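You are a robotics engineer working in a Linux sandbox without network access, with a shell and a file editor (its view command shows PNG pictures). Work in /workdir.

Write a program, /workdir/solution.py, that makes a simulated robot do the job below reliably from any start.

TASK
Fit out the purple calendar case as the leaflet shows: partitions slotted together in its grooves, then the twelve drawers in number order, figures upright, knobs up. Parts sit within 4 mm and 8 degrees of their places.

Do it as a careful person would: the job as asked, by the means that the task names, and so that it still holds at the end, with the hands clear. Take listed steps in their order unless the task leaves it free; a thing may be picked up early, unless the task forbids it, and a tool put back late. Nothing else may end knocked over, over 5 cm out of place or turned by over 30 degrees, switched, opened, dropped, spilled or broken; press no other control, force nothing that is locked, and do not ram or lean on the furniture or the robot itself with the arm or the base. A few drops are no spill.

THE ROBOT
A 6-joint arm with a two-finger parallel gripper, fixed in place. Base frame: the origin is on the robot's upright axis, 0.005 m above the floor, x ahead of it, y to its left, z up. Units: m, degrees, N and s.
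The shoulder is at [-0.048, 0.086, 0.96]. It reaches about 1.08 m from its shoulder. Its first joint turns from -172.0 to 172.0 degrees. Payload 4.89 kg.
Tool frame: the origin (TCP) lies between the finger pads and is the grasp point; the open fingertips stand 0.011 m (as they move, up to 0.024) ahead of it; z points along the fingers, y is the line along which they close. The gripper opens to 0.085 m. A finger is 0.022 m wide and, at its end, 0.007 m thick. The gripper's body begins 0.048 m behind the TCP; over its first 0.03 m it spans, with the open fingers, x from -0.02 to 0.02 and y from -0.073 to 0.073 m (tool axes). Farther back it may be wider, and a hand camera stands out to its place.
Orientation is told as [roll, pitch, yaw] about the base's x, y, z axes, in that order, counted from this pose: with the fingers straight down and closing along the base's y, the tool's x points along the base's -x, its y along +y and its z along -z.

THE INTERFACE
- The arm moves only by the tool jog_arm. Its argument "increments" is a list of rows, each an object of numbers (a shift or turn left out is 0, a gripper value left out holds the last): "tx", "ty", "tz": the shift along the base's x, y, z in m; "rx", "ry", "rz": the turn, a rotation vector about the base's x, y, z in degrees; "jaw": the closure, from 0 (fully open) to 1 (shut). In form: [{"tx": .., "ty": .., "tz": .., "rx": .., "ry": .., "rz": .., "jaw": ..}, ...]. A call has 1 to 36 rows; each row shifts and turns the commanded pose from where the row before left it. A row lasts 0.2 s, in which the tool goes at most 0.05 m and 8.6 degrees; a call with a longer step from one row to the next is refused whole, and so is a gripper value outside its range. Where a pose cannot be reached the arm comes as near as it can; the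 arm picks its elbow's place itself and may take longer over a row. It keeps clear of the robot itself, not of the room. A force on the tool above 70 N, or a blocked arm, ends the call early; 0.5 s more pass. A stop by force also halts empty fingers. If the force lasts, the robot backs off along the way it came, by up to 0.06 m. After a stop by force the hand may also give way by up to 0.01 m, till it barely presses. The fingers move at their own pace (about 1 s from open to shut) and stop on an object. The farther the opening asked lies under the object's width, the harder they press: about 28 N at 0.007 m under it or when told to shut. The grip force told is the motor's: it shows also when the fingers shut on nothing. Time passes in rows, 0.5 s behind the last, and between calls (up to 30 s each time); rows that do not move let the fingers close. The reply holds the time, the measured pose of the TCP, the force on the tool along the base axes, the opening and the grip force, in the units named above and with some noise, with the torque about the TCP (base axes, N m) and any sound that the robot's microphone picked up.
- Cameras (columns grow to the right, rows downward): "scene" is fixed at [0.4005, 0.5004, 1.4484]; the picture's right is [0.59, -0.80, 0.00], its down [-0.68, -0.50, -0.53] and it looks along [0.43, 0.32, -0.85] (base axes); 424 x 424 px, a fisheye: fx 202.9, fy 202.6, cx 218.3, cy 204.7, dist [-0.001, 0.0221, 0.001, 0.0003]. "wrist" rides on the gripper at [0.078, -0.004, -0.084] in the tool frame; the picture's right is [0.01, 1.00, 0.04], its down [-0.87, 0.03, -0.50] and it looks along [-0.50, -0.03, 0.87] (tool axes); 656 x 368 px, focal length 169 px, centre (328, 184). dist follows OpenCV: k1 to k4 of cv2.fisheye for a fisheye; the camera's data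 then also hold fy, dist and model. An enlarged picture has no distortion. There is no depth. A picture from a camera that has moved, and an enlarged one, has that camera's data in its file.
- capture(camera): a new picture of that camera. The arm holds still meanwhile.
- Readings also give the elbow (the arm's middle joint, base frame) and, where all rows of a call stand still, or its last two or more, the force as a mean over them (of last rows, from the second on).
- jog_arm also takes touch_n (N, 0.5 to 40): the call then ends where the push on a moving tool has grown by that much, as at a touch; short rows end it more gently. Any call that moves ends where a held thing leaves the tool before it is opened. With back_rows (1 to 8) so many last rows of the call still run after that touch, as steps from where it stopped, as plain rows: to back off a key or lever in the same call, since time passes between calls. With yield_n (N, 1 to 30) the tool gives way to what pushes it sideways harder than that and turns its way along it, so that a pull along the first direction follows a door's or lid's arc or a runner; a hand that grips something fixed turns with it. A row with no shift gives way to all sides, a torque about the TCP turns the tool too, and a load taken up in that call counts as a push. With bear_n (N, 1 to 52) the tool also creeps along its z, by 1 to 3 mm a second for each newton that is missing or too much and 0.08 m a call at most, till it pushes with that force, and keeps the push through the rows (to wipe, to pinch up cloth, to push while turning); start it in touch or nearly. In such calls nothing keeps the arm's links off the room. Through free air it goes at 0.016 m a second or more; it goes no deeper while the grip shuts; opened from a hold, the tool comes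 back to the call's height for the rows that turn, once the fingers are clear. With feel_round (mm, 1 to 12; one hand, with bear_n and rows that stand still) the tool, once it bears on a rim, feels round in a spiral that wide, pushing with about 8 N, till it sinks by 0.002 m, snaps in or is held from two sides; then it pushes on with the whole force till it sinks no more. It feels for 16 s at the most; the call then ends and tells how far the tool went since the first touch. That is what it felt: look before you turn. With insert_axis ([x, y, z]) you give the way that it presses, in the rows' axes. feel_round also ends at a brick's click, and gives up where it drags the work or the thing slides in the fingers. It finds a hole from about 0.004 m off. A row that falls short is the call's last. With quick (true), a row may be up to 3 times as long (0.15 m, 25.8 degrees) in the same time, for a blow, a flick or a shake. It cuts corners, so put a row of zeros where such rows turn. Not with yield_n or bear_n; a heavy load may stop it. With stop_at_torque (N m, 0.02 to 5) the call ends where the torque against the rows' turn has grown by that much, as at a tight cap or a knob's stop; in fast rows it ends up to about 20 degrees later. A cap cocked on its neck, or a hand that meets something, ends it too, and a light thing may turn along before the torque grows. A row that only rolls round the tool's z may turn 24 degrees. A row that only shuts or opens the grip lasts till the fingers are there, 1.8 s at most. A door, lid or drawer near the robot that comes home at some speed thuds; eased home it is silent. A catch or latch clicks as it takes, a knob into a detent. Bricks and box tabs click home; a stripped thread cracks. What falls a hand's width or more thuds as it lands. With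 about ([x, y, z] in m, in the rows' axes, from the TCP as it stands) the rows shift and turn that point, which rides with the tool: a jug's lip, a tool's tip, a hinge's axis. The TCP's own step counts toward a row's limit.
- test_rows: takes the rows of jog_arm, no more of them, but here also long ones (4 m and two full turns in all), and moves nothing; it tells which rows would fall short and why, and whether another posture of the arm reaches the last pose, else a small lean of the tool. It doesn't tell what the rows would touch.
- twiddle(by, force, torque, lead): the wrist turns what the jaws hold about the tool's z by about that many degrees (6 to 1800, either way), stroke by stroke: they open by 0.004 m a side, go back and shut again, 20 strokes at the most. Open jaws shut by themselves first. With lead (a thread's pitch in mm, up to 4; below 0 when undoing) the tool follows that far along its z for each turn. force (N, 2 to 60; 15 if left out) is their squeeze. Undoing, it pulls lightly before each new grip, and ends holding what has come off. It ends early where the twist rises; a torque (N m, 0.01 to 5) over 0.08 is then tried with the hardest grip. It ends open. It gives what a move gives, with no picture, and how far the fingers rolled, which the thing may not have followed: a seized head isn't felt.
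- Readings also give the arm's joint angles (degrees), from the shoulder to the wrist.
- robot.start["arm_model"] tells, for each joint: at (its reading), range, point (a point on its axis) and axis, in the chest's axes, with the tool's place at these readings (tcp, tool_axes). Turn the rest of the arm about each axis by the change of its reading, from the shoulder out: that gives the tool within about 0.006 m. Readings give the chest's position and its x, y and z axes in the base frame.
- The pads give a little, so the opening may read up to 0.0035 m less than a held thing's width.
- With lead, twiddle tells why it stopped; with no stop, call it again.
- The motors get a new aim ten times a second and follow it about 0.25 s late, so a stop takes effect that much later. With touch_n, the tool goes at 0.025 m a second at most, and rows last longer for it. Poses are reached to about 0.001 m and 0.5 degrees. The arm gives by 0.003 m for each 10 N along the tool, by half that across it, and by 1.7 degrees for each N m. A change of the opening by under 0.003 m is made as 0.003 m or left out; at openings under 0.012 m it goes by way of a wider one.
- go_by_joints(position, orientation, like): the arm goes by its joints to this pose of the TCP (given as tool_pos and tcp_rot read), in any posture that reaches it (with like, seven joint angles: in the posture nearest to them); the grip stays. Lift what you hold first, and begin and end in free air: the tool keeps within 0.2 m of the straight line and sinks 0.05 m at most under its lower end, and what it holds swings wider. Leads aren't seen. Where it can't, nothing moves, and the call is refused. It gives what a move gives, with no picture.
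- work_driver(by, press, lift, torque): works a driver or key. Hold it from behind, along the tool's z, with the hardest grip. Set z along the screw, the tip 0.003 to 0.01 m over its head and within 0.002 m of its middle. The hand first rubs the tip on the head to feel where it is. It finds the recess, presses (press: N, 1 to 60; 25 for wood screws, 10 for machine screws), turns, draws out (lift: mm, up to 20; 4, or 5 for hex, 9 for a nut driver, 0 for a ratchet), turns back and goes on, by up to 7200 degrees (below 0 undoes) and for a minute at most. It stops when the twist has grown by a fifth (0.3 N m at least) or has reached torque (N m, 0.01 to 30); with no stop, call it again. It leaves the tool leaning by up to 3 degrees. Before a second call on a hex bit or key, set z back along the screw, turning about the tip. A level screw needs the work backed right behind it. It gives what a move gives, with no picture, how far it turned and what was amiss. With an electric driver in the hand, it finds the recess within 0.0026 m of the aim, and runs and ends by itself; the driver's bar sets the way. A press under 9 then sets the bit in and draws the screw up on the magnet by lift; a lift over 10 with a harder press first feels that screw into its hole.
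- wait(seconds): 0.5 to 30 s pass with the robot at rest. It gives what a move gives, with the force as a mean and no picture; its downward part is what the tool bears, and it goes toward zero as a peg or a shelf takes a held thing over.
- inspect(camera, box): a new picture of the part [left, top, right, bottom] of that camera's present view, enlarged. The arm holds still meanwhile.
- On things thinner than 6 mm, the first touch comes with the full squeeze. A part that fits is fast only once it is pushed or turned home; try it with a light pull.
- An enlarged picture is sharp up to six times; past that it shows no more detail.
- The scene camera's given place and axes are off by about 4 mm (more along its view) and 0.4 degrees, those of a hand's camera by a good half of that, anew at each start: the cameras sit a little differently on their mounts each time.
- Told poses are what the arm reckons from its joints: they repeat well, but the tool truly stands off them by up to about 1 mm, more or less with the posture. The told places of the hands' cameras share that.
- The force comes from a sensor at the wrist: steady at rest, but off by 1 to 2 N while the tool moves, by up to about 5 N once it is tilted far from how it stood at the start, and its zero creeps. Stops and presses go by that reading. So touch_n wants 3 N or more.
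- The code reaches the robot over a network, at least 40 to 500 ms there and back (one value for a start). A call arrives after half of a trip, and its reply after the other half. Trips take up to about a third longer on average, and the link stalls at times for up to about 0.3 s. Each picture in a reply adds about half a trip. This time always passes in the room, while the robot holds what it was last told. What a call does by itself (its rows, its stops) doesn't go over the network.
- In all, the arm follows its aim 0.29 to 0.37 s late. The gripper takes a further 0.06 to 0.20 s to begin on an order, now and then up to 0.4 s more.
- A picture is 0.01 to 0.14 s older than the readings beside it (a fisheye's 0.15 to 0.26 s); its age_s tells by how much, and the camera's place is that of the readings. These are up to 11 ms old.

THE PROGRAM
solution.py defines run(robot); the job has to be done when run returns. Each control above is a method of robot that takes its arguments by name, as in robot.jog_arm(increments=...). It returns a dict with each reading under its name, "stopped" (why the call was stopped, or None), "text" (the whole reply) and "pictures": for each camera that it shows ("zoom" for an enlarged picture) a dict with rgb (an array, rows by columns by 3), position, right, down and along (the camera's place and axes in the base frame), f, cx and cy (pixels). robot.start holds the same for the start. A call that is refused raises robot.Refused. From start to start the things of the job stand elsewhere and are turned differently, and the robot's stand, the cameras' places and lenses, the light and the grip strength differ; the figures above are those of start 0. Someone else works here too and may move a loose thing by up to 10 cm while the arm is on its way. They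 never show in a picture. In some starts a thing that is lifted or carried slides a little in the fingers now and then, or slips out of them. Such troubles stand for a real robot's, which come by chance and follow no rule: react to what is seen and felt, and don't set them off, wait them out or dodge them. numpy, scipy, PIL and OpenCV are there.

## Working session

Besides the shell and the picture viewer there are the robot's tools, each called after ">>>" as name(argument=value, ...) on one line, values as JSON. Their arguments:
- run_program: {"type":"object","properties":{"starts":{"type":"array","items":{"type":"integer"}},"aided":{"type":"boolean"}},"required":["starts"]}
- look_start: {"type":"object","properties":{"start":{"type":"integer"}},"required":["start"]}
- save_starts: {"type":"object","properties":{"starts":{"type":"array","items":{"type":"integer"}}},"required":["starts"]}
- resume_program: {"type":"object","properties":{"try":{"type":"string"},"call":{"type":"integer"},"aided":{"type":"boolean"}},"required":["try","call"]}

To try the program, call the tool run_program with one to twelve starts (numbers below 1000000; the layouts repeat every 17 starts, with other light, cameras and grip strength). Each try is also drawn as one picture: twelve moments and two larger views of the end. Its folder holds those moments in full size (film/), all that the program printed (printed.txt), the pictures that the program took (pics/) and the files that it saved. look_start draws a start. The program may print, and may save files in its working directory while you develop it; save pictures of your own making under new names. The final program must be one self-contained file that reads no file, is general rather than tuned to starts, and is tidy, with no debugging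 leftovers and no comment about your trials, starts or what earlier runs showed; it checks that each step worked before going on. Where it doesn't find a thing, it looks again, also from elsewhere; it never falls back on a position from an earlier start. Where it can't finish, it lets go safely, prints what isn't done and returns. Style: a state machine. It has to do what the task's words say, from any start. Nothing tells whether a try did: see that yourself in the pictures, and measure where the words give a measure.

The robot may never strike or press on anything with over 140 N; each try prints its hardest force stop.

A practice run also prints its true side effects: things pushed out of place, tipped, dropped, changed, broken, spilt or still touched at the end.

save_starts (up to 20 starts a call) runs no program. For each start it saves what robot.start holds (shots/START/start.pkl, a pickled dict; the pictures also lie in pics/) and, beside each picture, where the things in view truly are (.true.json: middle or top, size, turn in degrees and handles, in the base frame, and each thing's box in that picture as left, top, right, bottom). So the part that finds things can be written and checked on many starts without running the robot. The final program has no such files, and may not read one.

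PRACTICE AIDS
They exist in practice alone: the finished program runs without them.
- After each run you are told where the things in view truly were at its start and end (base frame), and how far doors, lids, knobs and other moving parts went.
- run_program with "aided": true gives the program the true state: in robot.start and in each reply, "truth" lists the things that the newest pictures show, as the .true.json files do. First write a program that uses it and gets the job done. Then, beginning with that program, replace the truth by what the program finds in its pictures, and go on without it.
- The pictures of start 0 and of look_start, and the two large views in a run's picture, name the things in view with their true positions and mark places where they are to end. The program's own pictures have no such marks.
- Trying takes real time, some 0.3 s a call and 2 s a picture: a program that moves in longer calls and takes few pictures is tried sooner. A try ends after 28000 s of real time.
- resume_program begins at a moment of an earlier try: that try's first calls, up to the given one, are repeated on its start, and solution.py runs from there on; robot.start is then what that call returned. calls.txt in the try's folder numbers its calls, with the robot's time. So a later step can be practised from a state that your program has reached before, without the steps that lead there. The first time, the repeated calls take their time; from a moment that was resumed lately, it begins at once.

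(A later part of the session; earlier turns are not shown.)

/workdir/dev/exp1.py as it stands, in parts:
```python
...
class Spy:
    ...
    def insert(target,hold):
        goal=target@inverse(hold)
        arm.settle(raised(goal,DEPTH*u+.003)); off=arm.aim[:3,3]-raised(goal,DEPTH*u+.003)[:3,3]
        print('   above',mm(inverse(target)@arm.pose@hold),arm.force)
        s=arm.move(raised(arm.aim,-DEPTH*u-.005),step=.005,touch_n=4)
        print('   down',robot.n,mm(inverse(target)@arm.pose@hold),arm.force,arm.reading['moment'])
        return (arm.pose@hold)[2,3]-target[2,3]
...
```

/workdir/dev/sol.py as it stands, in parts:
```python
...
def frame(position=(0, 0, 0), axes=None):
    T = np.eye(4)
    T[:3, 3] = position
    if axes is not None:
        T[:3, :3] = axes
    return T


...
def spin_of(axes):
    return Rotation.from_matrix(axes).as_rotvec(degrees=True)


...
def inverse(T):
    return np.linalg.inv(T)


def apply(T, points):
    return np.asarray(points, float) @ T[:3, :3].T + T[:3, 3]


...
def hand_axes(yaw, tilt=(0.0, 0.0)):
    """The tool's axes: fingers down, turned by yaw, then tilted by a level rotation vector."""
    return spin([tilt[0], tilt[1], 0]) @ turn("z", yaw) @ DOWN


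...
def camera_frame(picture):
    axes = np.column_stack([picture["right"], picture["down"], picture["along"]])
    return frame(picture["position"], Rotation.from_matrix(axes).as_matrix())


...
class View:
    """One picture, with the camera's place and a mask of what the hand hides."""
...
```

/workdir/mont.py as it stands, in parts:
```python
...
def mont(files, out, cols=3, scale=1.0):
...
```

```bash
cd /workdir && cat src/30_eye.py src/40_fit.py
```

```text
# ---------------------------------------------------------------- the hand camera

def camera_frame(picture):
    axes = np.column_stack([picture["right"], picture["down"], picture["along"]])
    return frame(picture["position"], Rotation.from_matrix(axes).as_matrix())


def tip_length(gap):
    """How far the fingertips stand ahead of the TCP; the fingers swing on links."""
    return TIP - 0.013 * (max(gap - 0.01, 0) / 0.075) ** 2


def hand_hulls(gap):
    """Convex pieces of the gripper, as corner points in the tool frame."""
    tip, inner = tip_length(gap), gap / 2 - 0.0008
    hulls = [box_corners((-0.03, -0.05, -0.075), (0.03, 0.05, -0.05))]
    pad = box_corners((-0.012, inner, tip - 0.04), (0.012, inner + 0.009, tip + 0.0008))
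    joint = box_corners((-0.019, inner, tip - 0.052), (0.019, inner + 0.026, tip - 0.039))
    back = box_corners((-0.009, inner, tip - 0.04), (0.009, inner + 0.016, tip - 0.008))
    knuckle = box_corners((-0.021, 0.0, -0.06), (0.021, 0.075, -0.045))
    for side in (1, -1):
        hulls += [piece * (1, side, 1) for piece in (pad, np.vstack([back, joint]), np.vstack([joint, knuckle]))]
    return hulls


class View:
    """One picture, with the camera's place and a mask of what the hand hides."""

    def __init__(self, eye, picture):
        self.eye = eye
        self.told = camera_frame(picture)
        self.f = picture["f"]
        self.centre = np.array([picture["cx"], picture["cy"]]) - 0.5
        self.image = cv2.GaussianBlur(picture["rgb"].astype(np.float32), (0, 0), 0.7)
        self.open = np.ones(self.image.shape[:2], np.uint8)
        for hull in hand_hulls(eye.arm.gap):
            self.hide(apply(self.tool, hull))

    @property
    def pose(self):
        return self.told @ self.eye.correction

    @property
    def tool(self):
        return self.told @ inverse(self.eye.mount)

    def pixels(self, in_camera):
        return in_camera[..., :2] / np.maximum(in_camera[..., 2:], 0.005) * self.f + self.centre

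    def project(self, points):
        return self.pixels(apply(inverse(self.pose), points))

    def hide(self, corners):
        cv2.fillConvexPoly(self.open, cv2.convexHull(np.round(self.project(corners)).astype(np.int32)), 0)

    def shows(self, pixels):
        return sample(self.open, pixels, cv2.INTER_NEAREST) > 0

    def colours(self, points):
        """The colours at points of the room, and whether the picture shows each."""
        pixels = self.project(points)
        return sample(self.image, pixels), self.shows(pixels)

    def on_plane(self, pixels, z):
        pixels = np.asarray(pixels, float)
        rays = np.c_[(pixels - self.centre) / self.f, np.ones(len(pixels))] @ self.pose[:3, :3].T
        return self.pose[:3, 3] + rays * (z - self.pose[2, 3]) / rays[:, 2:]


def sample(image, pixels, how=cv2.INTER_LINEAR):
    """The image's values at an array of (column, row) places; zero outside it."""
    count = pixels.size // 2
    grid = np.zeros((count // 1024 + 1, 1024, 2), np.float32)
    grid.reshape(-1, 2)[:count] = np.clip(pixels.reshape(-1, 2), -9, 9999)
    values = cv2.remap(image, grid, None, how)
    return values.reshape(-1, *image.shape[2:])[:count].reshape(pixels.shape[:-1] + image.shape[2:])


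class Eye:
    """The hand camera. Its told place on the hand is put right by `correction`."""

    def __init__(self, robot, arm):
        self.robot, self.arm = robot, arm
        picture = robot.start["pictures"]["wrist"]
        self.f = picture["f"]
        self.centre = np.array([picture["cx"], picture["cy"]])
        self.size = np.array(picture["rgb"].shape[1::-1], float)
        self.mount = inverse(arm.pose) @ camera_frame(picture)
        self.mounts = [self.mount]
        self.correction = np.eye(4)

    def look(self, points=None, margin=6):
        """A picture enlarged to hold these points of the room, or the whole view."""
        low, high = np.zeros(2), self.size
        if points is not None:
            seen = apply(inverse(self.arm.pose @ self.mount @ self.correction), points)
            pixels = seen[:, :2] / np.maximum(seen[:, 2:], 0.01) * self.f + self.centre
            low, high = np.clip([pixels.min(0) - margin, pixels.max(0) + margin], 0, self.size)
            half = self.size / 2 * np.clip(((high - low) / self.size).max(), 1 / 6, 1)
            middle = np.clip((low + high) / 2, half, self.size - half)
            low, high = middle - half, middle + half
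        box = np.round(np.r_[low, high]).astype(int).tolist()
        picture = self.robot.inspect(camera="wrist", box=box)["pictures"]["zoom"]
        self.mounts.append(inverse(self.arm.pose) @ camera_frame(picture))
        mean = np.median(self.mounts, axis=0)
        self.mount = frame(mean[:3, 3], Rotation.from_matrix(mean[:3, :3]).as_matrix())
        return View(self, picture)

    def facing(self, point, offset, yaw=0.0):
        """The tool pose that looks at the point from that offset, or from as near to there as the arm gets."""
        point = np.asarray(point, float)
        inward = unit_vector((self.arm.pivot - point) * (1, 1, 0))
        ray = hand_axes(yaw) @ self.mount[:3, :3] @ unit_vector(np.array([0, -0.3, 1]))
        for retreat in np.arange(0, 0.4, 0.015):
            place = point + offset + inward * retreat
            sight = unit_vector(point - place)
            pivot = np.cross(ray, sight)
            axes = spin(unit_vector(pivot) * np.degrees(np.arctan2(np.linalg.norm(pivot), ray @ sight))) @ hand_axes(yaw)
            pose = frame(place - axes @ self.mount[:3, 3], axes)
            if self.arm.reaches(pose, spare=0.012):
                return pose
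        raise Trouble("no pose to look from")
# ---------------------------------------------------------------- fitting outlines to pictures
# An outline has a row for each point on an edge: its place, the edge's direction, the direction in
# which the picture gets brighter (zero if unknown), and the normals of the two faces that meet there.

Fit = namedtuple("Fit", "pose quality")


def edge(a, b, count, faces=(UP, UP), brighter=(0, 0, 0)):
    a, b = np.asarray(a, float), np.asarray(b, float)
    places = a + np.outer((np.arange(count) + 0.5) / count, b - a)
    return np.hstack([places, np.tile(np.r_[unit_vector(b - a), brighter, faces[0], faces[1]], (count, 1))])


def box_outline(half, counts):
    """The twelve edges of a box that hangs below the origin."""
    rows, axes = [], np.eye(3)
    for i, a, b in product(range(3), (-1, 1), (-1, 1)):
        faces = axes[(i + 1) % 3] * a, axes[(i + 2) % 3] * b
        middle, along = (faces[0] + faces[1] - UP) * half, axes[i] * half * 0.92
        rows.append(edge(middle - along, middle + along, counts[i], faces))
    return np.vstack(rows)


def case_outline():
    """The rim: where the dark wall meets the light liner, and the mouths of the grooves."""
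    rows = []
    for axis, side in product((0, 1), (-1, 1)):
        out, along, cells = np.eye(3)[axis] * side, np.eye(3)[1 - axis], 3 + axis
        wall = out * (CASE_HALF[axis] - CASE_WALL)
        for k in range(cells):
            middle = wall + along * (k - (cells - 1) / 2) * PITCH
            rows.append(edge(middle - 19 * along, middle + 19 * along, 10, brighter=-out))
            for end in (-1, 1):
                if 0 <= k + end < cells:
                    mouth = middle + along * end * (PITCH / 2 - 3.8)
                    rows.append(edge(mouth, mouth - out * CASE_LINER, 1, brighter=-along * end))
    return np.vstack(rows)


def drawer_outline():
    return box_outline(np.array([DRAWER, DRAWER, DEPTH]) / 2, (14, 14, 10))


def slots_of(length):
    return PITCH * (np.array([-1.0, 0.0, 1.0]) if length == LONG else np.array([-0.5, 0.5]))


def partition_outline(length):
    """The board's edges without the slots' mouths and the cut lower corners."""
    rows = box_outline(np.array([length, BOARD, DEPTH]) / 2, (48, 3, 10))
    x, z = rows[:, 0], rows[:, 2]
    slotted_side = z > -1 if length == LONG else z < 1 - DEPTH
    mouth = slotted_side & (np.abs(x[:, None] - slots_of(length)).min(1) < 6)
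    return rows[~mouth & ~((np.abs(x) > length / 2 - 4) & (z < 6 - DEPTH))]


def scaled(outline, unit):
    return np.hstack([outline[:, :3] * unit, outline[:, 3:]])


def in_sight(outline, to_camera):
    """Which points lie on edges that face the camera; takes one transform or a stack of them."""
    sight = unit_vector(inverse(to_camera)[..., None, :3, 3] - outline[:, :3])
    return np.maximum((sight * outline[:, 9:12]).sum(-1), (sight * outline[:, 12:15]).sum(-1)) > 0.07


def find_edges(view, to_camera, outline, reach):
    """Looks across each edge for the step in colour.

    Returns the points in sight, the edges' normals in the picture, where along these the steps lie,
    and whether there was a step at all."""
    rows = outline[in_sight(outline, to_camera)]
    seen = apply(to_camera, rows[:, :3])
    at = view.pixels(seen)
    along = unit_vector(view.pixels(apply(to_camera, rows[:, :3] + 1e-4 * rows[:, 3:6])) - at)
    normal = along[:, ::-1] * (1, -1)
    brighter = view.pixels(apply(to_camera, rows[:, :3] + 1e-4 * rows[:, 6:9])) - at
    sign = np.sign(np.round((brighter * normal).sum(1), 9))[:, None]
    radius = np.clip(reach * view.f / np.maximum(seen[:, 2:], 0.05), 2, 60)
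    widest = np.ceil(radius.max(initial=2)) + 1
    offsets = np.arange(-widest, widest + 0.1, 0.5)
    across = at[:, None] + normal[:, None] * offsets[:, None]
    profile = np.mean([sample(view.image, across + along[:, None] * k) for k in (-2, -1, 0, 1, 2)], axis=0)
    slope = profile[:, 2:] - profile[:, :-2]
    step = np.where(sign == 0, np.linalg.norm(slope, axis=2), np.maximum(slope.sum(2) * sign, 0) / 1.7)
    offsets, before, here, after = offsets[2:-2], step[:, :-2], step[:, 1:-1], step[:, 2:]
    usable = (here >= before) & (here > after) & (np.abs(offsets) <= radius) & view.shows(across[:, 2:-2])
    merit = usable * np.sqrt(here) * (1 - 0.5 * (offsets / radius) ** 2)
    best = np.arange(len(at)), merit.argmax(1)
    bend = np.minimum(before[best] - 2 * here[best] + after[best], -1e-6)
    found = (at * normal).sum(1) + offsets[best[1]] + np.clip(0.25 * (before[best] - after[best]) / bend, -0.5, 0.5)
    distinct = usable[best] & (here[best] > 2.5)
    shown = view.shows(at + 2 * normal) & view.shows(at - 2 * normal)
    return rows[shown, :3], normal[shown], found[shown], distinct[shown]


def fit_outline(views, outline, place, spread, reaches):
    """Finds the values x for which place(x, i), the transform to camera i, lays the outline on its edges.

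    The values are drawn toward zero according to their spread. Returns them and the share of the
    points in sight that lie on an edge."""
    spread = np.asarray(spread, float)
    x = np.zeros(len(spread))
    for reach in reaches:
        marks = [find_edges(view, place(x, i), outline, reach) for i, view in enumerate(views)]
        distinct = np.concatenate([mark[3] for mark in marks])
        if distinct.sum() < 12:
            return x, 0.0

        def misses(values):
            return np.concatenate([(view.pixels(apply(place(values, i), points)) * normal).sum(1) - found
                                   for i, (view, (points, normal, found, _)) in enumerate(zip(views, marks))])

        slopes = np.column_stack([(misses(x + d) - misses(x)) / 1e-4 for d in np.diag(spread) * 1e-4])
        for _ in range(6):
            miss = misses(x)
            noise = max(0.25, 1.5 * np.median(np.abs(miss[distinct])))
            weight = distinct / (1 + (miss / (2 * noise)) ** 2) ** 2 / (8 * noise ** 2)
            normal_matrix = slopes.T @ (slopes * weight[:, None]) + np.eye(len(x))
            x = x - spread * np.linalg.solve(normal_matrix, slopes.T @ (weight * miss) + x / spread)
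    return x, float(np.mean(distinct & (np.abs(misses(x)) < 1.2)))


def fit_pose(views, outline, guess, spread, reaches):
    """Refines a thing's pose. The spread is given along and about its own axes."""
    cameras = [inverse(view.pose) for view in views]

    def place(x, i):
        shift = x[3 + 3 * i:6 + 3 * i] if i else np.zeros(3)
        return cameras[i] @ frame(shift) @ guess @ nudge(x)

    x, quality = fit_outline(views, outline, place, np.r_[spread, [0.0003] * 3 * (len(views) - 1)], reaches)
    return Fit(guess @ nudge(x), quality)


def edge_scores(view, outline, poses, blur):
    """For each of many poses, how well the outline lies on edges of the picture (0 to 1)."""
    to_camera = inverse(view.pose) @ poses
    sigma = max(0.8, blur * view.f / np.median(to_camera[:, 2, 3]))
    smooth = cv2.GaussianBlur(view.image, (0, 0), 1.0)
    gx, gy = (cv2.Sobel(smooth, cv2.CV_32F, *order, scale=1 / 8) for order in ((1, 0), (0, 1)))
    doubled = np.dstack([(gx * gx - gy * gy).sum(2), 2 * (gx * gy).sum(2)])
    doubled /= np.linalg.norm(doubled, axis=2, keepdims=True) + 9.0
    doubled = cv2.GaussianBlur(doubled, (0, 0), sigma) * np.float32(max(1.0, sigma / 2))
    turned = to_camera[:, :3, :3].transpose(0, 2, 1)
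    seen = outline[:, :3] @ turned + to_camera[:, None, :3, 3]
    at = view.pixels(seen)
    tx, ty = np.moveaxis(unit_vector(view.pixels(seen + 1e-4 * outline[:, 3:6] @ turned) - at), -1, 0)
    values = sample(doubled, at)
    agreement = np.clip(values[..., 0] * (ty * ty - tx * tx) - 2 * values[..., 1] * tx * ty, 0, 1)
    shown = in_sight(outline, to_camera) & view.shows(at)
    return (agreement * shown).sum(1) / (shown.sum(1) + 0.05 * len(outline))


def poses_around(guess, *ranges):
    """All poses that lie off the guess by the given shifts and turns, along and about its own axes."""
    x = np.stack(np.meshgrid(*ranges, indexing="ij"), -1).reshape(-1, 6)
    steps = np.tile(np.eye(4), (len(x), 1, 1))
    steps[:, :3, 3] = x[:, :3]
    steps[:, :3, :3] = Rotation.from_rotvec(x[:, 3:], degrees=True).as_matrix()
    return guess @ steps


def either_way(limit, step):
    count = int(round(limit / step))
    return np.arange(-count, count + 1) * step
```

```bash
cd /workdir && cat dev/exp1.py dev/spy.py dev/exp2.py build.py mont.py
```

```text
import pickle,time
np.set_printoptions(suppress=True,linewidth=200,precision=2)
def mm(T): return np.r_[T[:3,3]*1000,spin_of(T[:3,:3])]
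class Spy:
    def __init__(s,robot): s.r=robot; s.start=robot.start; s.Refused=robot.Refused; s.truth=robot.start.get('truth'); s.n=0
    def __getattr__(s,name):
        def f(**k):
            r=getattr(s.r,name)(**k); s.n+=1
            if r.get('truth'): s.truth=r['truth']
            if r['stopped']: print('   [call',s.n,'stopped:',r['stopped'],r.get('contact_force'),r.get('moment'),r.get('finger_gap'),']')
            if 'sound' in r['text'] or 'heard' in r['text']: print('   [',s.n,[l for l in r['text'].split('\n') if 'sound' in l or 'heard' in l],']')
            return r
        return f
def run(robot):
    robot=Spy(robot); arm=Arm(robot); eye=Eye(robot,arm); tr=robot.truth
    cs=tr[0]; u=cs['size'][0]/210.6; case=flat(*cs['centre'][:2],cs['foot_top_z'][1],cs['yaw'])
    rim=lambda: apply(case,box_corners(np.r_[-CASE_HALF,0],np.r_[CASE_HALF,0])*u)
    views=[]
    for yaw,tilt,d in [(0,(0,22),.3),(0,(0,-20),.22),(80,(0,0),.22),(-80,(0,0),.22)]:
        arm.move(eye.facing(case[:3,3],d,hand_axes(yaw,tilt))); views.append(eye.look(rim()))
    out=scaled(case_outline(),u)
    def place(x,i): return inverse(frame(x[11+3*i:14+3*i])@views[i].told@nudge(x[5:11]))@case@flat(*x[:4])@np.diag([1+x[4]]*3+[1])
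    x,q=fit_outline(views,out,place,[.02]*3+[5,.05]+[.002]*3+[.25]*3+[.0002]*12,[.006,.003,.0015,.001])
    case=case@flat(*x[:4]); u*=1+x[4]; eye.correction=nudge(x[5:11]); print('calib',q,mm(case),u*210600,mm(eye.correction),cs['size'])
    out=scaled(case_outline(),u); table=case[2,3]-CASE_HEIGHT*u
    def see_case(hide=None):
        v=eye.look(rim())
        if hide is not None: v.hide(hide)
        f=fit_pose([v],out,case,[.005,.005,.001,.1,.1,3],[.004,.002,.001]); print('   case',round(f.quality,2),mm(inverse(case)@f.pose)); return f.pose
    def insert(target,hold):
        goal=target@inverse(hold)
        arm.settle(raised(goal,DEPTH*u+.003)); off=arm.aim[:3,3]-raised(goal,DEPTH*u+.003)[:3,3]
        print('   above',mm(inverse(target)@arm.pose@hold),arm.force)
        s=arm.move(raised(arm.aim,-DEPTH*u-.005),step=.005,touch_n=4)
        print('   down',robot.n,mm(inverse(target)@arm.pose@hold),arm.force,arm.reading['moment'])
        return (arm.pose@hold)[2,3]-target[2,3]
    safe=case[2,3]+0.1
    for k in range(1,6):
        th=robot.truth[k]; L=LONG if k<3 else SHORT; po=scaled(partition_outline(L),u)
        P=flat(*th['centre'][:2],th['foot_top_z'][1],th['yaw']); box=box_corners((-L/2,-BOARD/2,-DEPTH),(L/2,BOARD/2,0))*u
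        seat=flat(0,(25 if k==1 else -25)*u,0,0) if k<3 else flat((k-4)*50*u,0,0,90)
        vs=[]
        for tilt in [(0,10),(0,-25)]:
            T=eye.facing(P[:3,3],.2,hand_axes(wrap(th['yaw']+90,180),tilt))
            if arm.reaches(T): arm.move(T); vs.append(eye.look(apply(P,box)))
        f=fit_pose(vs,po,P,[.005,.005,.003,3,.5,3],[.0015,.001,.0007]); print('part',k,f.quality,mm(inverse(P)@f.pose)); P=f.pose
        opts=[]
        for tilt,off,side,flip in product(range(-50,51,5),(-.03,0,.03) if k>2 else (-.016,.016),(0,180),(0,180)):
            G=frame((off,0,-.016))@frame(axes=turn('y',tilt)@hand_axes(side))@frame((0,0,-TIP))
            if G[2,0]<-.2: continue
            A=P@G; B=case@seat@flat(0,0,0,flip)@G
            if arm.reaches(A,raised(A,.08),B,raised(B,.08)): opts.append((abs(tilt)+abs(off)*500+abs(arm.posture(B)[2])*.02+abs(arm.posture(A)[2]-arm.posture(B)[2])*.01,tilt,off,side,flip,G))
        if not opts: print('unreachable'); continue
        _,tilt,off,side,flip,G=min(opts,key=lambda o:o[0]); print('   grasp',tilt,off,side,flip)
        arm.move(at_height(P@G,safe)); arm.set_gap(.022); arm.settle(raised(P@G,.03)); arm.move(raised(arm.aim,-.03),step=.005,touch_n=5); arm.set_gap(0)
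        hold=inverse(arm.pose)@P; print('   gap',arm.gap,arm.reading['gripper_force'],arm.force,mm(G@hold))
        hold=inverse(G)@frame((G@hold)[:3,3]*[1,0,1])
        def inhand():
            v=eye.look(apply(arm.pose@hold,box[1::2])); f=fit_pose([v],po[po[:,2]>-.001],v.tool@hold,[.003,.002,.003,.5,3,2],[.002,.001,.0005]); print('   hand',robot.n,round(f.quality,2),mm(inverse(v.tool@hold)@f.pose),arm.gap, np.array(robot.truth[k]['centre'])*1000-apply(v.tool@hold,[0,0,-DEPTH*u/2])*1000,robot.truth[k]['tilt'])
        inhand()
        arm.move(raised(arm.aim,.02),at_height(arm.aim,safe),step=.02); inhand()
        S=seat@flat(0,0,0,flip)
        arm.move(at_height(case@S@G,safe),raised(case@S@G,.06)); inhand()
        if arm.gap<0.0005: print('LOST',robot.truth[k]); arm.set_gap(.03); continue
        case=see_case(apply(arm.pose@hold,box))
        left=insert(case@S,hold)
        if left>.002:
            arm.move(raised(arm.aim,-left-.002),step=.005,touch_n=12); print('   again',mm(inverse(case@S)@arm.pose@hold),arm.force,arm.reading['moment'])
        arm.set_gap(.018); arm.move(at_height(arm.aim,safe)); case=see_case()
        print('   true',apply(inverse(case@S),robot.truth[k]['centre'])*1000+[0,0,DEPTH*u*500],robot.truth[k]['tilt'])
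    do=scaled(drawer_outline(),u); box=box_corners((-DRAWER/2,-DRAWER/2,-DEPTH),(DRAWER/2,DRAWER/2,0))*u
    for n in range(1,11):
        th=robot.truth[5+n]; P=flat(*th['centre'][:2],table+DEPTH*u,th['yaw']); seat=flat(((n-1)%4-1.5)*50*u,(1-(n-1)//4)*50*u,0,0)
        opts=[]
        for yaw,tilt in product(range(0,360,15),(0,-10,-20,-30)):
            G=frame((0,KNOB_AT*u,.002+.011*np.sin(np.radians(-tilt))))@frame(axes=turn('yz',(tilt,yaw))@DOWN)@frame((0,0,-TIP))
            A=P@G; B=case@seat@G
            if arm.reaches(A,raised(A,.08),B,raised(B,.08)): opts.append((abs(tilt)*1000+1.5*yaw_and_tilt(A[:3,:3])[0]**2+yaw_and_tilt(B[:3,:3])[0]**2,yaw,tilt,G))
        if not opts: print('unreachable'); continue
        _,yaw,tilt,G=min(opts,key=lambda o:o[0]); print('drawer',n,yaw,tilt)
        arm.set_gap(.034)
        for it in range(2):
            arm.move(at_height(P@G,safe),raised(P@G,.035))
            v=eye.look(apply(P,box)); t2=robot.truth[5+n]
            if np.linalg.norm(np.array(t2['centre'][:2])-P[:2,3])>.003: print('MOVED',th,t2); P=flat(*t2['centre'][:2],table+DEPTH*u,t2['yaw'])
            else: break
        f=fit_pose([v],do,P,[.005,.005,.002,.1,.1,3],[.003,.0015,.0007]); print('   see',round(f.quality,2),mm(inverse(P)@f.pose)); P=f.pose
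        arm.settle(raised(P@G,.018)); arm.move(raised(arm.aim,-.018),step=.005,touch_n=5); arm.set_gap(0)
        hold=inverse(arm.pose)@P; print('   gap',arm.gap,arm.reading['gripper_force'],arm.force,mm(G@hold))
        def inhand():
            v=eye.look(apply(arm.pose@hold,box)); f=fit_pose([v],do,v.tool@hold,[.003,.003,.003,4,4,4],[.004,.002,.001,.0005]); print('   hand',robot.n,round(f.quality,2),mm(inverse(v.tool@hold)@f.pose),arm.gap,robot.truth[5+n]['tilt']); return inverse(v.tool)@f.pose
        arm.move(at_height(arm.aim,safe),step=.03); hold=inhand()
        arm.move(at_height(case@seat@inverse(hold),safe)); hold=inhand()
        if arm.gap<0.004: print('LOST',robot.truth[5+n]); continue
        case=see_case(apply(arm.pose@hold,box))
        left=insert(case@seat,hold)
        arm.set_gap(.03); arm.move(at_height(arm.aim,safe)); eye.look(rim())
        print('   true',apply(inverse(case@seat),robot.truth[5+n]['centre'])*1000+[0,0,(DEPTH-KNOB_HEIGHT)*u*500],robot.truth[5+n]['tilt'],'LEFT' if left>.002 else '')
    for a,b in zip(tr,robot.truth):
        if a is tr[0]: print(a,b)
    print(' '*3000)
import pickle,time
np.set_printoptions(suppress=True,linewidth=200,precision=2)
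def mm(T): return np.r_[T[:3,3]*1000,spin_of(T[:3,:3])]
class Spy:
    def __init__(s,robot): s.r=robot; s.start=robot.start; s.Refused=robot.Refused; s.truth=robot.start.get('truth'); s.n=0
    def __getattr__(s,name):
        def f(**k):
            r=getattr(s.r,name)(**k); s.n+=1
            if r.get('truth'): s.truth=r['truth']
            if r['stopped']: print('   [call',s.n,'stopped:',r['stopped'],r.get('contact_force'),r.get('moment'),r.get('finger_gap'),']')
            if 'sound' in r['text'] or 'heard' in r['text']: print('   [',s.n,[l for l in r['text'].split('\n') if 'sound' in l or 'heard' in l],']')
            return r
        return f
def run(robot):
    robot=Spy(robot); arm=Arm(robot); eye=Eye(robot,arm); tr=robot.truth; log=[]
    def keep(tag,v): v.eye=None; v.image=np.round(v.image).astype(np.uint8); log.append((tag,dict(v.__dict__)))
    arm.move(at_height(arm.aim,1.08))
    for x,y in [(.58,.52),(.58,.15),(.58,-.22),(.9,-.22),(.9,.15),(.85,.52)]:
        c=np.array([x,y,.77]); T=eye.facing(c,[-.02 if x<.7 else -.14,0,.4]); arm.move(T)
        keep('survey',eye.look(c+box_corners((-.22,-.25,0),(.22,.25,0))))
    cs=tr[0]; u=cs['size'][0]/210.6; case=flat(*cs['centre'][:2],cs['foot_top_z'][1],cs['yaw'])
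    rim=apply(case,box_corners(np.r_[-CASE_HALF-20,-47],np.r_[CASE_HALF+20,0])*u)
    for off,yaw in [((0,0,.3),0),((-.13,0,.17),0),((0,-.13,.19),80),((0,.13,.19),-80)]:
        arm.move(eye.facing(case[:3,3],off,yaw)); keep('case',eye.look(rim))
    c=np.mean([t['centre'] for t in tr[1:6]],0)
    for off in [(0.05,0,.3),(-.05,0,.3),(-.16,0,.25)]:
        arm.move(eye.facing(c,off)); keep('rack',eye.look(c+box_corners((-.16,-.17,0),(.16,.17,0))))
    pickle.dump((log,eye.mount,tr),open('log.pkl','wb'))
    sc=robot.start['pictures']['scene']
    for yaw in (0,):
        arm.move(frame((.62,.2,.95),hand_axes(yaw+20)))
        P=apply(inverse(camera_frame(sc)),apply(arm.pose,[0.02,0,-.11])); th=np.arctan2(np.hypot(*P[:2]),P[2]); p=P[:2]/np.hypot(*P[:2])*th*sc['f']+[sc['cx'],sc['cy']]
        try: robot.inspect(camera='scene',box=np.clip(np.r_[p-70,p+70],0,424).astype(int).tolist())
        except robot.Refused: pass
    print(' '*3000)
import glob,sys
src='\n\n'.join(open(f).read().rstrip('\n')+'\n' for f in sorted(glob.glob('/workdir/src/*.py')))
open('/workdir/dev/sol.py','w').write(src)
if len(sys.argv)>1 and sys.argv[1]=='final': open('/workdir/solution.py','w').write(src)
elif len(sys.argv)>1:
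    open('/workdir/solution.py','w').write(src+'\n\n'+'\n\n'.join(open(f).read() for f in sys.argv[1:]))
import sys, cv2, numpy as np
def mont(files, out, cols=3, scale=1.0):
    ims=[cv2.imread(f) if isinstance(f,str) else f for f in files]
    ims=[cv2.resize(i,None,fx=scale,fy=scale,interpolation=cv2.INTER_CUBIC if scale>1 else cv2.INTER_AREA) for i in ims]
    h=max(i.shape[0] for i in ims); w=max(i.shape[1] for i in ims)
    rows=(len(ims)+cols-1)//cols
    M=np.zeros((rows*h,cols*w,3),np.uint8)
    for k,i in enumerate(ims):
        if i.ndim==2: i=np.dstack([i]*3)
        M[k//cols*h:k//cols*h+i.shape[0],k%cols*w:k%cols*w+i.shape[1]]=i
    cv2.imwrite(out,M)
if __name__=='__main__':
    mont(sys.argv[4:],sys.argv[1],int(sys.argv[2]),float(sys.argv[3]))
```

```bash
cd /workdir && ls runs/010_start102 runs/010_start102/pics && python3 -c "
import pickle
log,m,tr=pickle.load(open('runs/010_start102/log.pkl','rb'))
for t in tr: print(t)
print(m)
" && python3 mont.py /tmp/a.png 5 0.6 $(for d in runs/010*; do ls $d/pics/*zoom.png | tail -1; done)
```

```text
runs/010_start102:
calls.txt
film
film.png
log.pkl
pics
printed.txt
solution.py

runs/010_start102/pics:
000_scene.json
000_scene.png
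000_wrist.json
000_wrist.png
004_zoom.json
004_zoom.png
006_zoom.json
006_zoom.png
009_zoom.json
009_zoom.png
011_zoom.json
011_zoom.png
014_zoom.json
014_zoom.png
016_zoom.json
016_zoom.png
019_zoom.json
019_zoom.png
021_zoom.json
021_zoom.png
024_zoom.json
024_zoom.png
027_zoom.json
027_zoom.png
029_zoom.json
029_zoom.png
032_zoom.json
032_zoom.png
034_zoom.json
034_zoom.png
037_zoom.json
037_zoom.png
{'name': 'purple calendar case', 'centre': [0.697, 0.336, 0.76], 'size': [0.221, 0.169, 0.049], 'yaw': -157.0, 'tilt': 0, 'foot_top_z': [0.735, 0.785]}
{'name': 'long partition', 'centre': [0.638, 0.575, 0.764], 'size': [0.212, 0.003, 0.045], 'yaw': -70.0, 'tilt': 0, 'foot_top_z': [0.741, 0.786]}
{'name': 'long partition', 'centre': [0.682, 0.591, 0.764], 'size': [0.212, 0.003, 0.045], 'yaw': -70.0, 'tilt': 0, 'foot_top_z': [0.741, 0.786]}
{'name': 'short partition', 'centre': [0.725, 0.607, 0.764], 'size': [0.159, 0.003, 0.045], 'yaw': 110.0, 'tilt': 0, 'foot_top_z': [0.741, 0.786]}
{'name': 'short partition', 'centre': [0.769, 0.623, 0.764], 'size': [0.159, 0.003, 0.045], 'yaw': 110.0, 'tilt': 0, 'foot_top_z': [0.741, 0.786]}
{'name': 'short partition', 'centre': [0.812, 0.639, 0.764], 'size': [0.159, 0.003, 0.045], 'yaw': 110.0, 'tilt': 0, 'foot_top_z': [0.741, 0.786]}
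{'name': 'day one drawer', 'centre': [0.679, -0.13, 0.765], 'size': [0.047, 0.047, 0.06], 'yaw': -102.0, 'tilt': 0, 'foot_top_z': [0.735, 0.795]}
{'name': 'day two drawer', 'centre': [0.846, 0.05, 0.765], 'size': [0.047, 0.047, 0.06], 'yaw': -139.0, 'tilt': 0, 'foot_top_z': [0.735, 0.795]}
{'name': 'day three drawer', 'centre': [0.826, -0.033, 0.765], 'size': [0.047, 0.047, 0.06], 'yaw': -128.0, 'tilt': 0, 'foot_top_z': [0.735, 0.795]}
{'name': 'day four drawer', 'centre': [0.871, 0.233, 0.765], 'size': [0.047, 0.047, 0.06], 'yaw': -90.0, 'tilt': 0, 'foot_top_z': [0.735, 0.795]}
{'name': 'day five drawer', 'centre': [0.803, 0.15, 0.765], 'size': [0.047, 0.047, 0.06], 'yaw': -54.0, 'tilt': 0, 'foot_top_z': [0.735, 0.795]}
{'name': 'day six drawer', 'centre': [0.908, -0.067, 0.765], 'size': [0.047, 0.047, 0.06], 'yaw': 170.0, 'tilt': 0, 'foot_top_z': [0.735, 0.795]}
{'name': 'day seven drawer', 'centre': [0.903, 0.16, 0.765], 'size': [0.047, 0.047, 0.06], 'yaw': 178.0, 'tilt': 0, 'foot_top_z': [0.735, 0.795]}
{'name': 'day eight drawer', 'centre': [0.589, 0.083, 0.765], 'size': [0.047, 0.047, 0.06], 'yaw': -1.0, 'tilt': 0, 'foot_top_z': [0.735, 0.795]}
{'name': 'day nine drawer', 'centre': [0.909, 0.32, 0.765], 'size': [0.047, 0.047, 0.06], 'yaw': -104.0, 'tilt': 0, 'foot_top_z': [0.735, 0.795]}
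{'name': 'day ten drawer', 'centre': [0.694, 0.175, 0.765], 'size': [0.047, 0.047, 0.06], 'yaw': -64.0, 'tilt': 0, 'foot_top_z': [0.735, 0.795]}
[[ 0.02089393 -0.9223291  -0.38583996  0.07972751]
 [ 0.9993567   0.00801555  0.03495625 -0.00348968]
 [-0.02914845 -0.38632213  0.92190324 -0.08281137]
 [ 0.          0.          0.          1.        ]]
```

View /tmp/a.png

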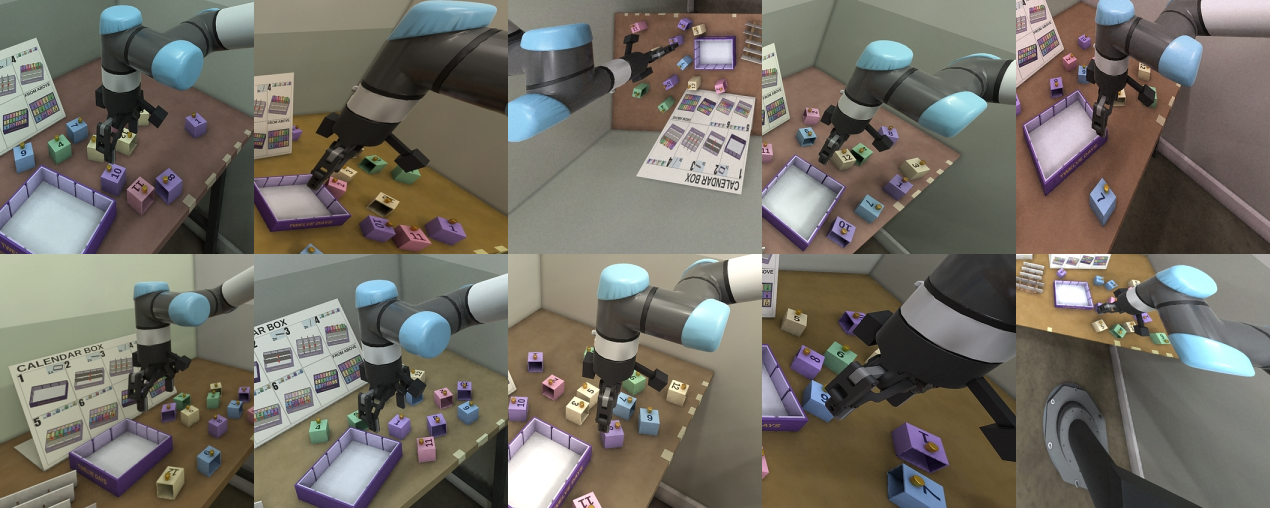

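```bash
cd /workdir && cat > /tmp/v.py <<'E'
import sys,json,glob,pickle
sys.path[:0]=['/workdir','/workdir/dev']
from sol import *
from mont import mont
ims=[]
for s in (102,105,108,115):
    f=sorted(glob.glob(f'runs/010_start{s}/pics/*zoom.png'))[-1]; j=json.load(open(f[:-3]+'json')); im=cv2.imread(f)
    im=cv2.resize(im,None,fx=2,fy=2,interpolation=cv2.INTER_CUBIC); im=(255*(im/255.)**.6).astype(np.uint8)
    C=camera_frame(j); T=frame((.62,.2,.95),hand_axes(20))
    def pr(p):
        q=apply(inverse(C)@T,p); return (q[...,:2]/q[...,2:]*j['f']+[j['cx'],j['cy']])*2
    for p,c in [((0,0,0),(0,0,255)),((.078,-.004,-.084),(0,255,0)),((0,0,-.1),(255,0,0)),((-.06,0,-.1),(255,255,0)),((.12,0,-.1),(0,255,255)),((0,0,-.2),(255,0,255))]:
        cv2.circle(im,tuple(pr(p).astype(int)),4,c,-1)
    ims.append(im)
mont(ims,'/tmp/a.png',2,.8)
E
python3 /tmp/v.py
```

```text
(no output)
```

View /tmp/a.png

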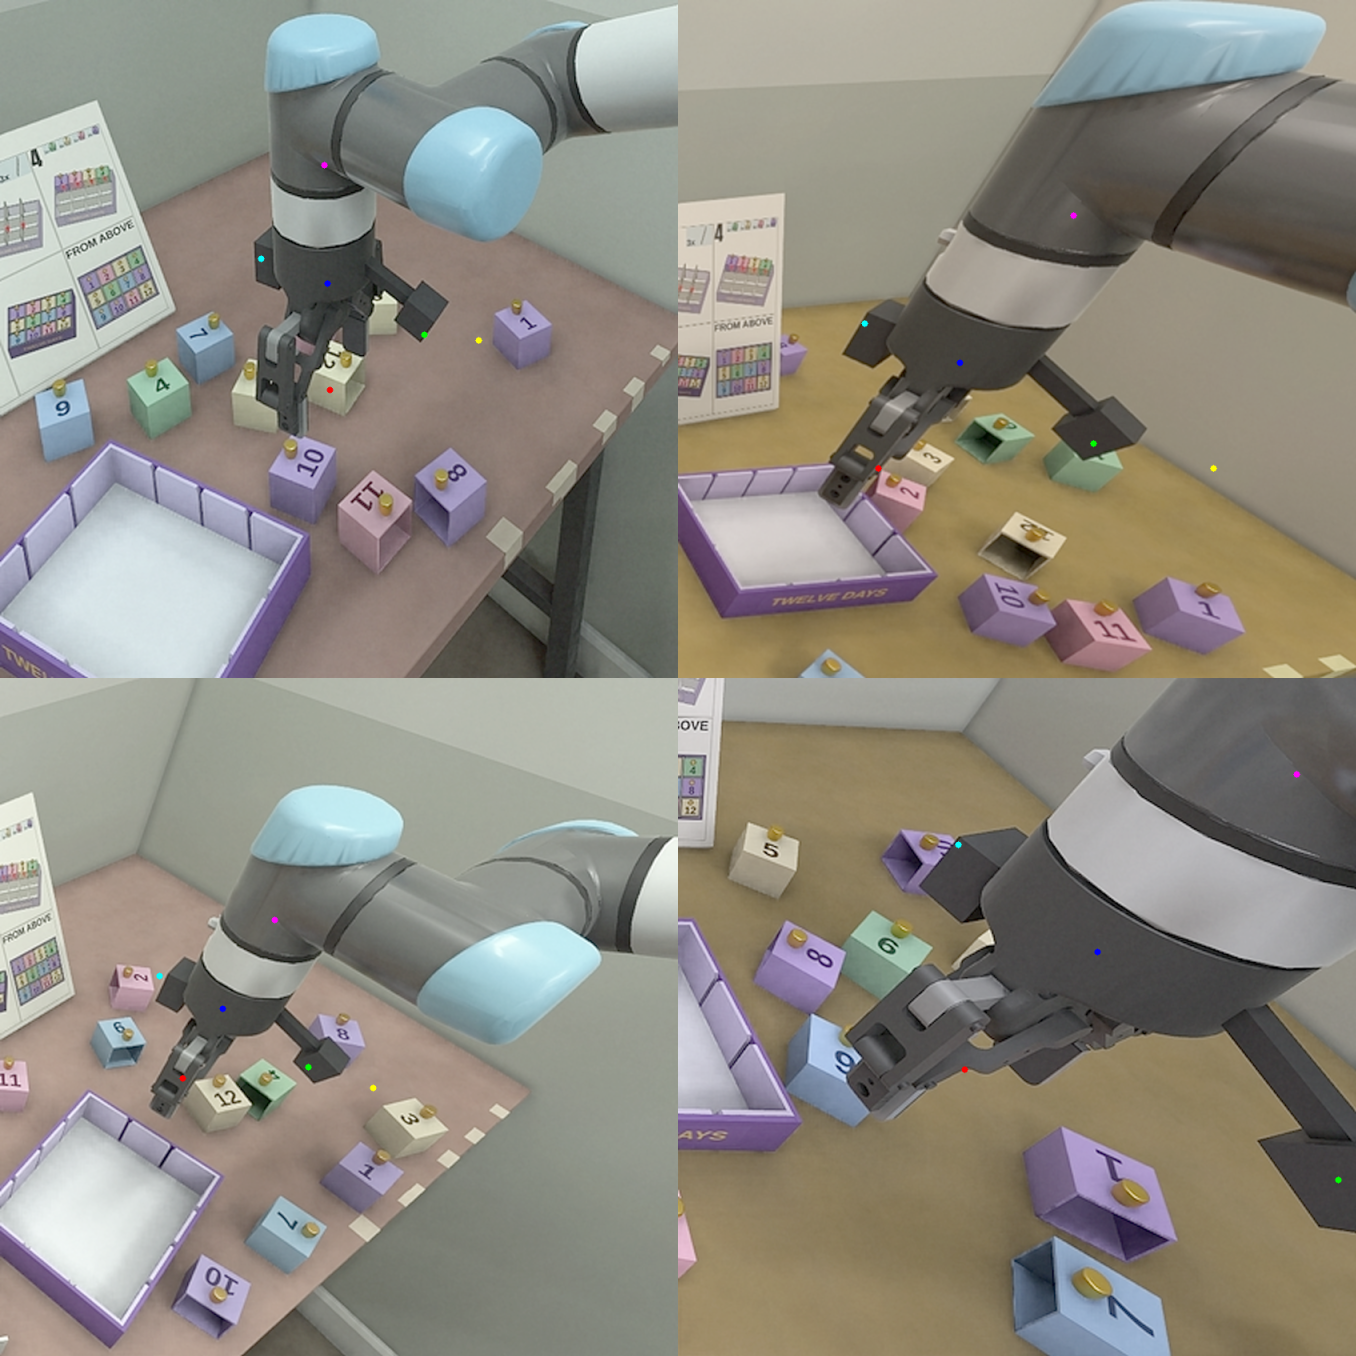

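```bash
cd /workdir
cat > dev/data.py <<'E'
import sys,glob,pickle,types
sys.path[:0]=['/workdir','/workdir/dev']
from sol import *
import sol
from mont import mont
np.set_printoptions(suppress=True,linewidth=200,precision=2)
def mm(T): return np.r_[T[:3,3]*1000,spin_of(T[:3,:3])]
STARTS=[102,105,107,108,109,110,112,113,115,118]
def load(s,run='010'):
    log,m,tr=pickle.load(open(f'/workdir/runs/{run}_start{s}/log.pkl','rb'))
    eye=types.SimpleNamespace(mount=m,correction=np.eye(4)); out={}
    for tag,d in log:
        v=View.__new__(View); v.__dict__.update(d); v.eye=eye; v.image=v.image.astype(np.float32); out.setdefault(tag,[]).append(v)
    return out,eye,tr
def bgr(im): return np.ascontiguousarray(np.clip(im,0,255).astype(np.uint8)[...,::-1])
E
cat > /tmp/v.py <<'E'
import sys; sys.path.insert(0,'/workdir/dev')
from data import *
V,eye,tr=load(112)
ims=[]
for v in V['survey']+V['case']+V['rack'][:2]:
    im=bgr(v.image); cs,_=cv2.findContours(1-v.open,cv2.RETR_LIST,cv2.CHAIN_APPROX_SIMPLE); cv2.drawContours(im,cs,-1,(0,255,0),1); ims.append(im); print(v.f,mm(v.pose))
mont(ims,'/tmp/a.png',3,1)
E
python3 /tmp/v.py
```

```text
288.3 [ 559.8   519.8  1169.2   115.4   117.7    20.53]
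287.1 [ 560.6   150.8  1169.7   115.46  117.94   20.05]
287.1 [ 561.   -218.7  1169.9   115.49  117.94   20.06]
311.1 [ 760.6  -219.4  1169.9   105.26  108.16   34.85]
310.2 [ 760.4   150.5  1169.5   105.15  108.13   34.65]
317.0 [ 685.6   503.8  1169.9   104.04  107.07   39.38]
321.4 [ 693.7   274.8  1094.5   117.    119.78   17.45]
324.0 [563.4  274.8  964.3   92.81  96.41  48.18]
313.2 [ 694.    145.5   984.    -12.08 -160.98  -76.61]
322.3 [692.   406.   983.1  128.16  14.59  -1.98]
283.9 [ 663.1   532.7  1075.4   122.09  122.38   25.21]
297.5 [ 606.5   574.   1076.3   111.45  114.34   26.28]
```

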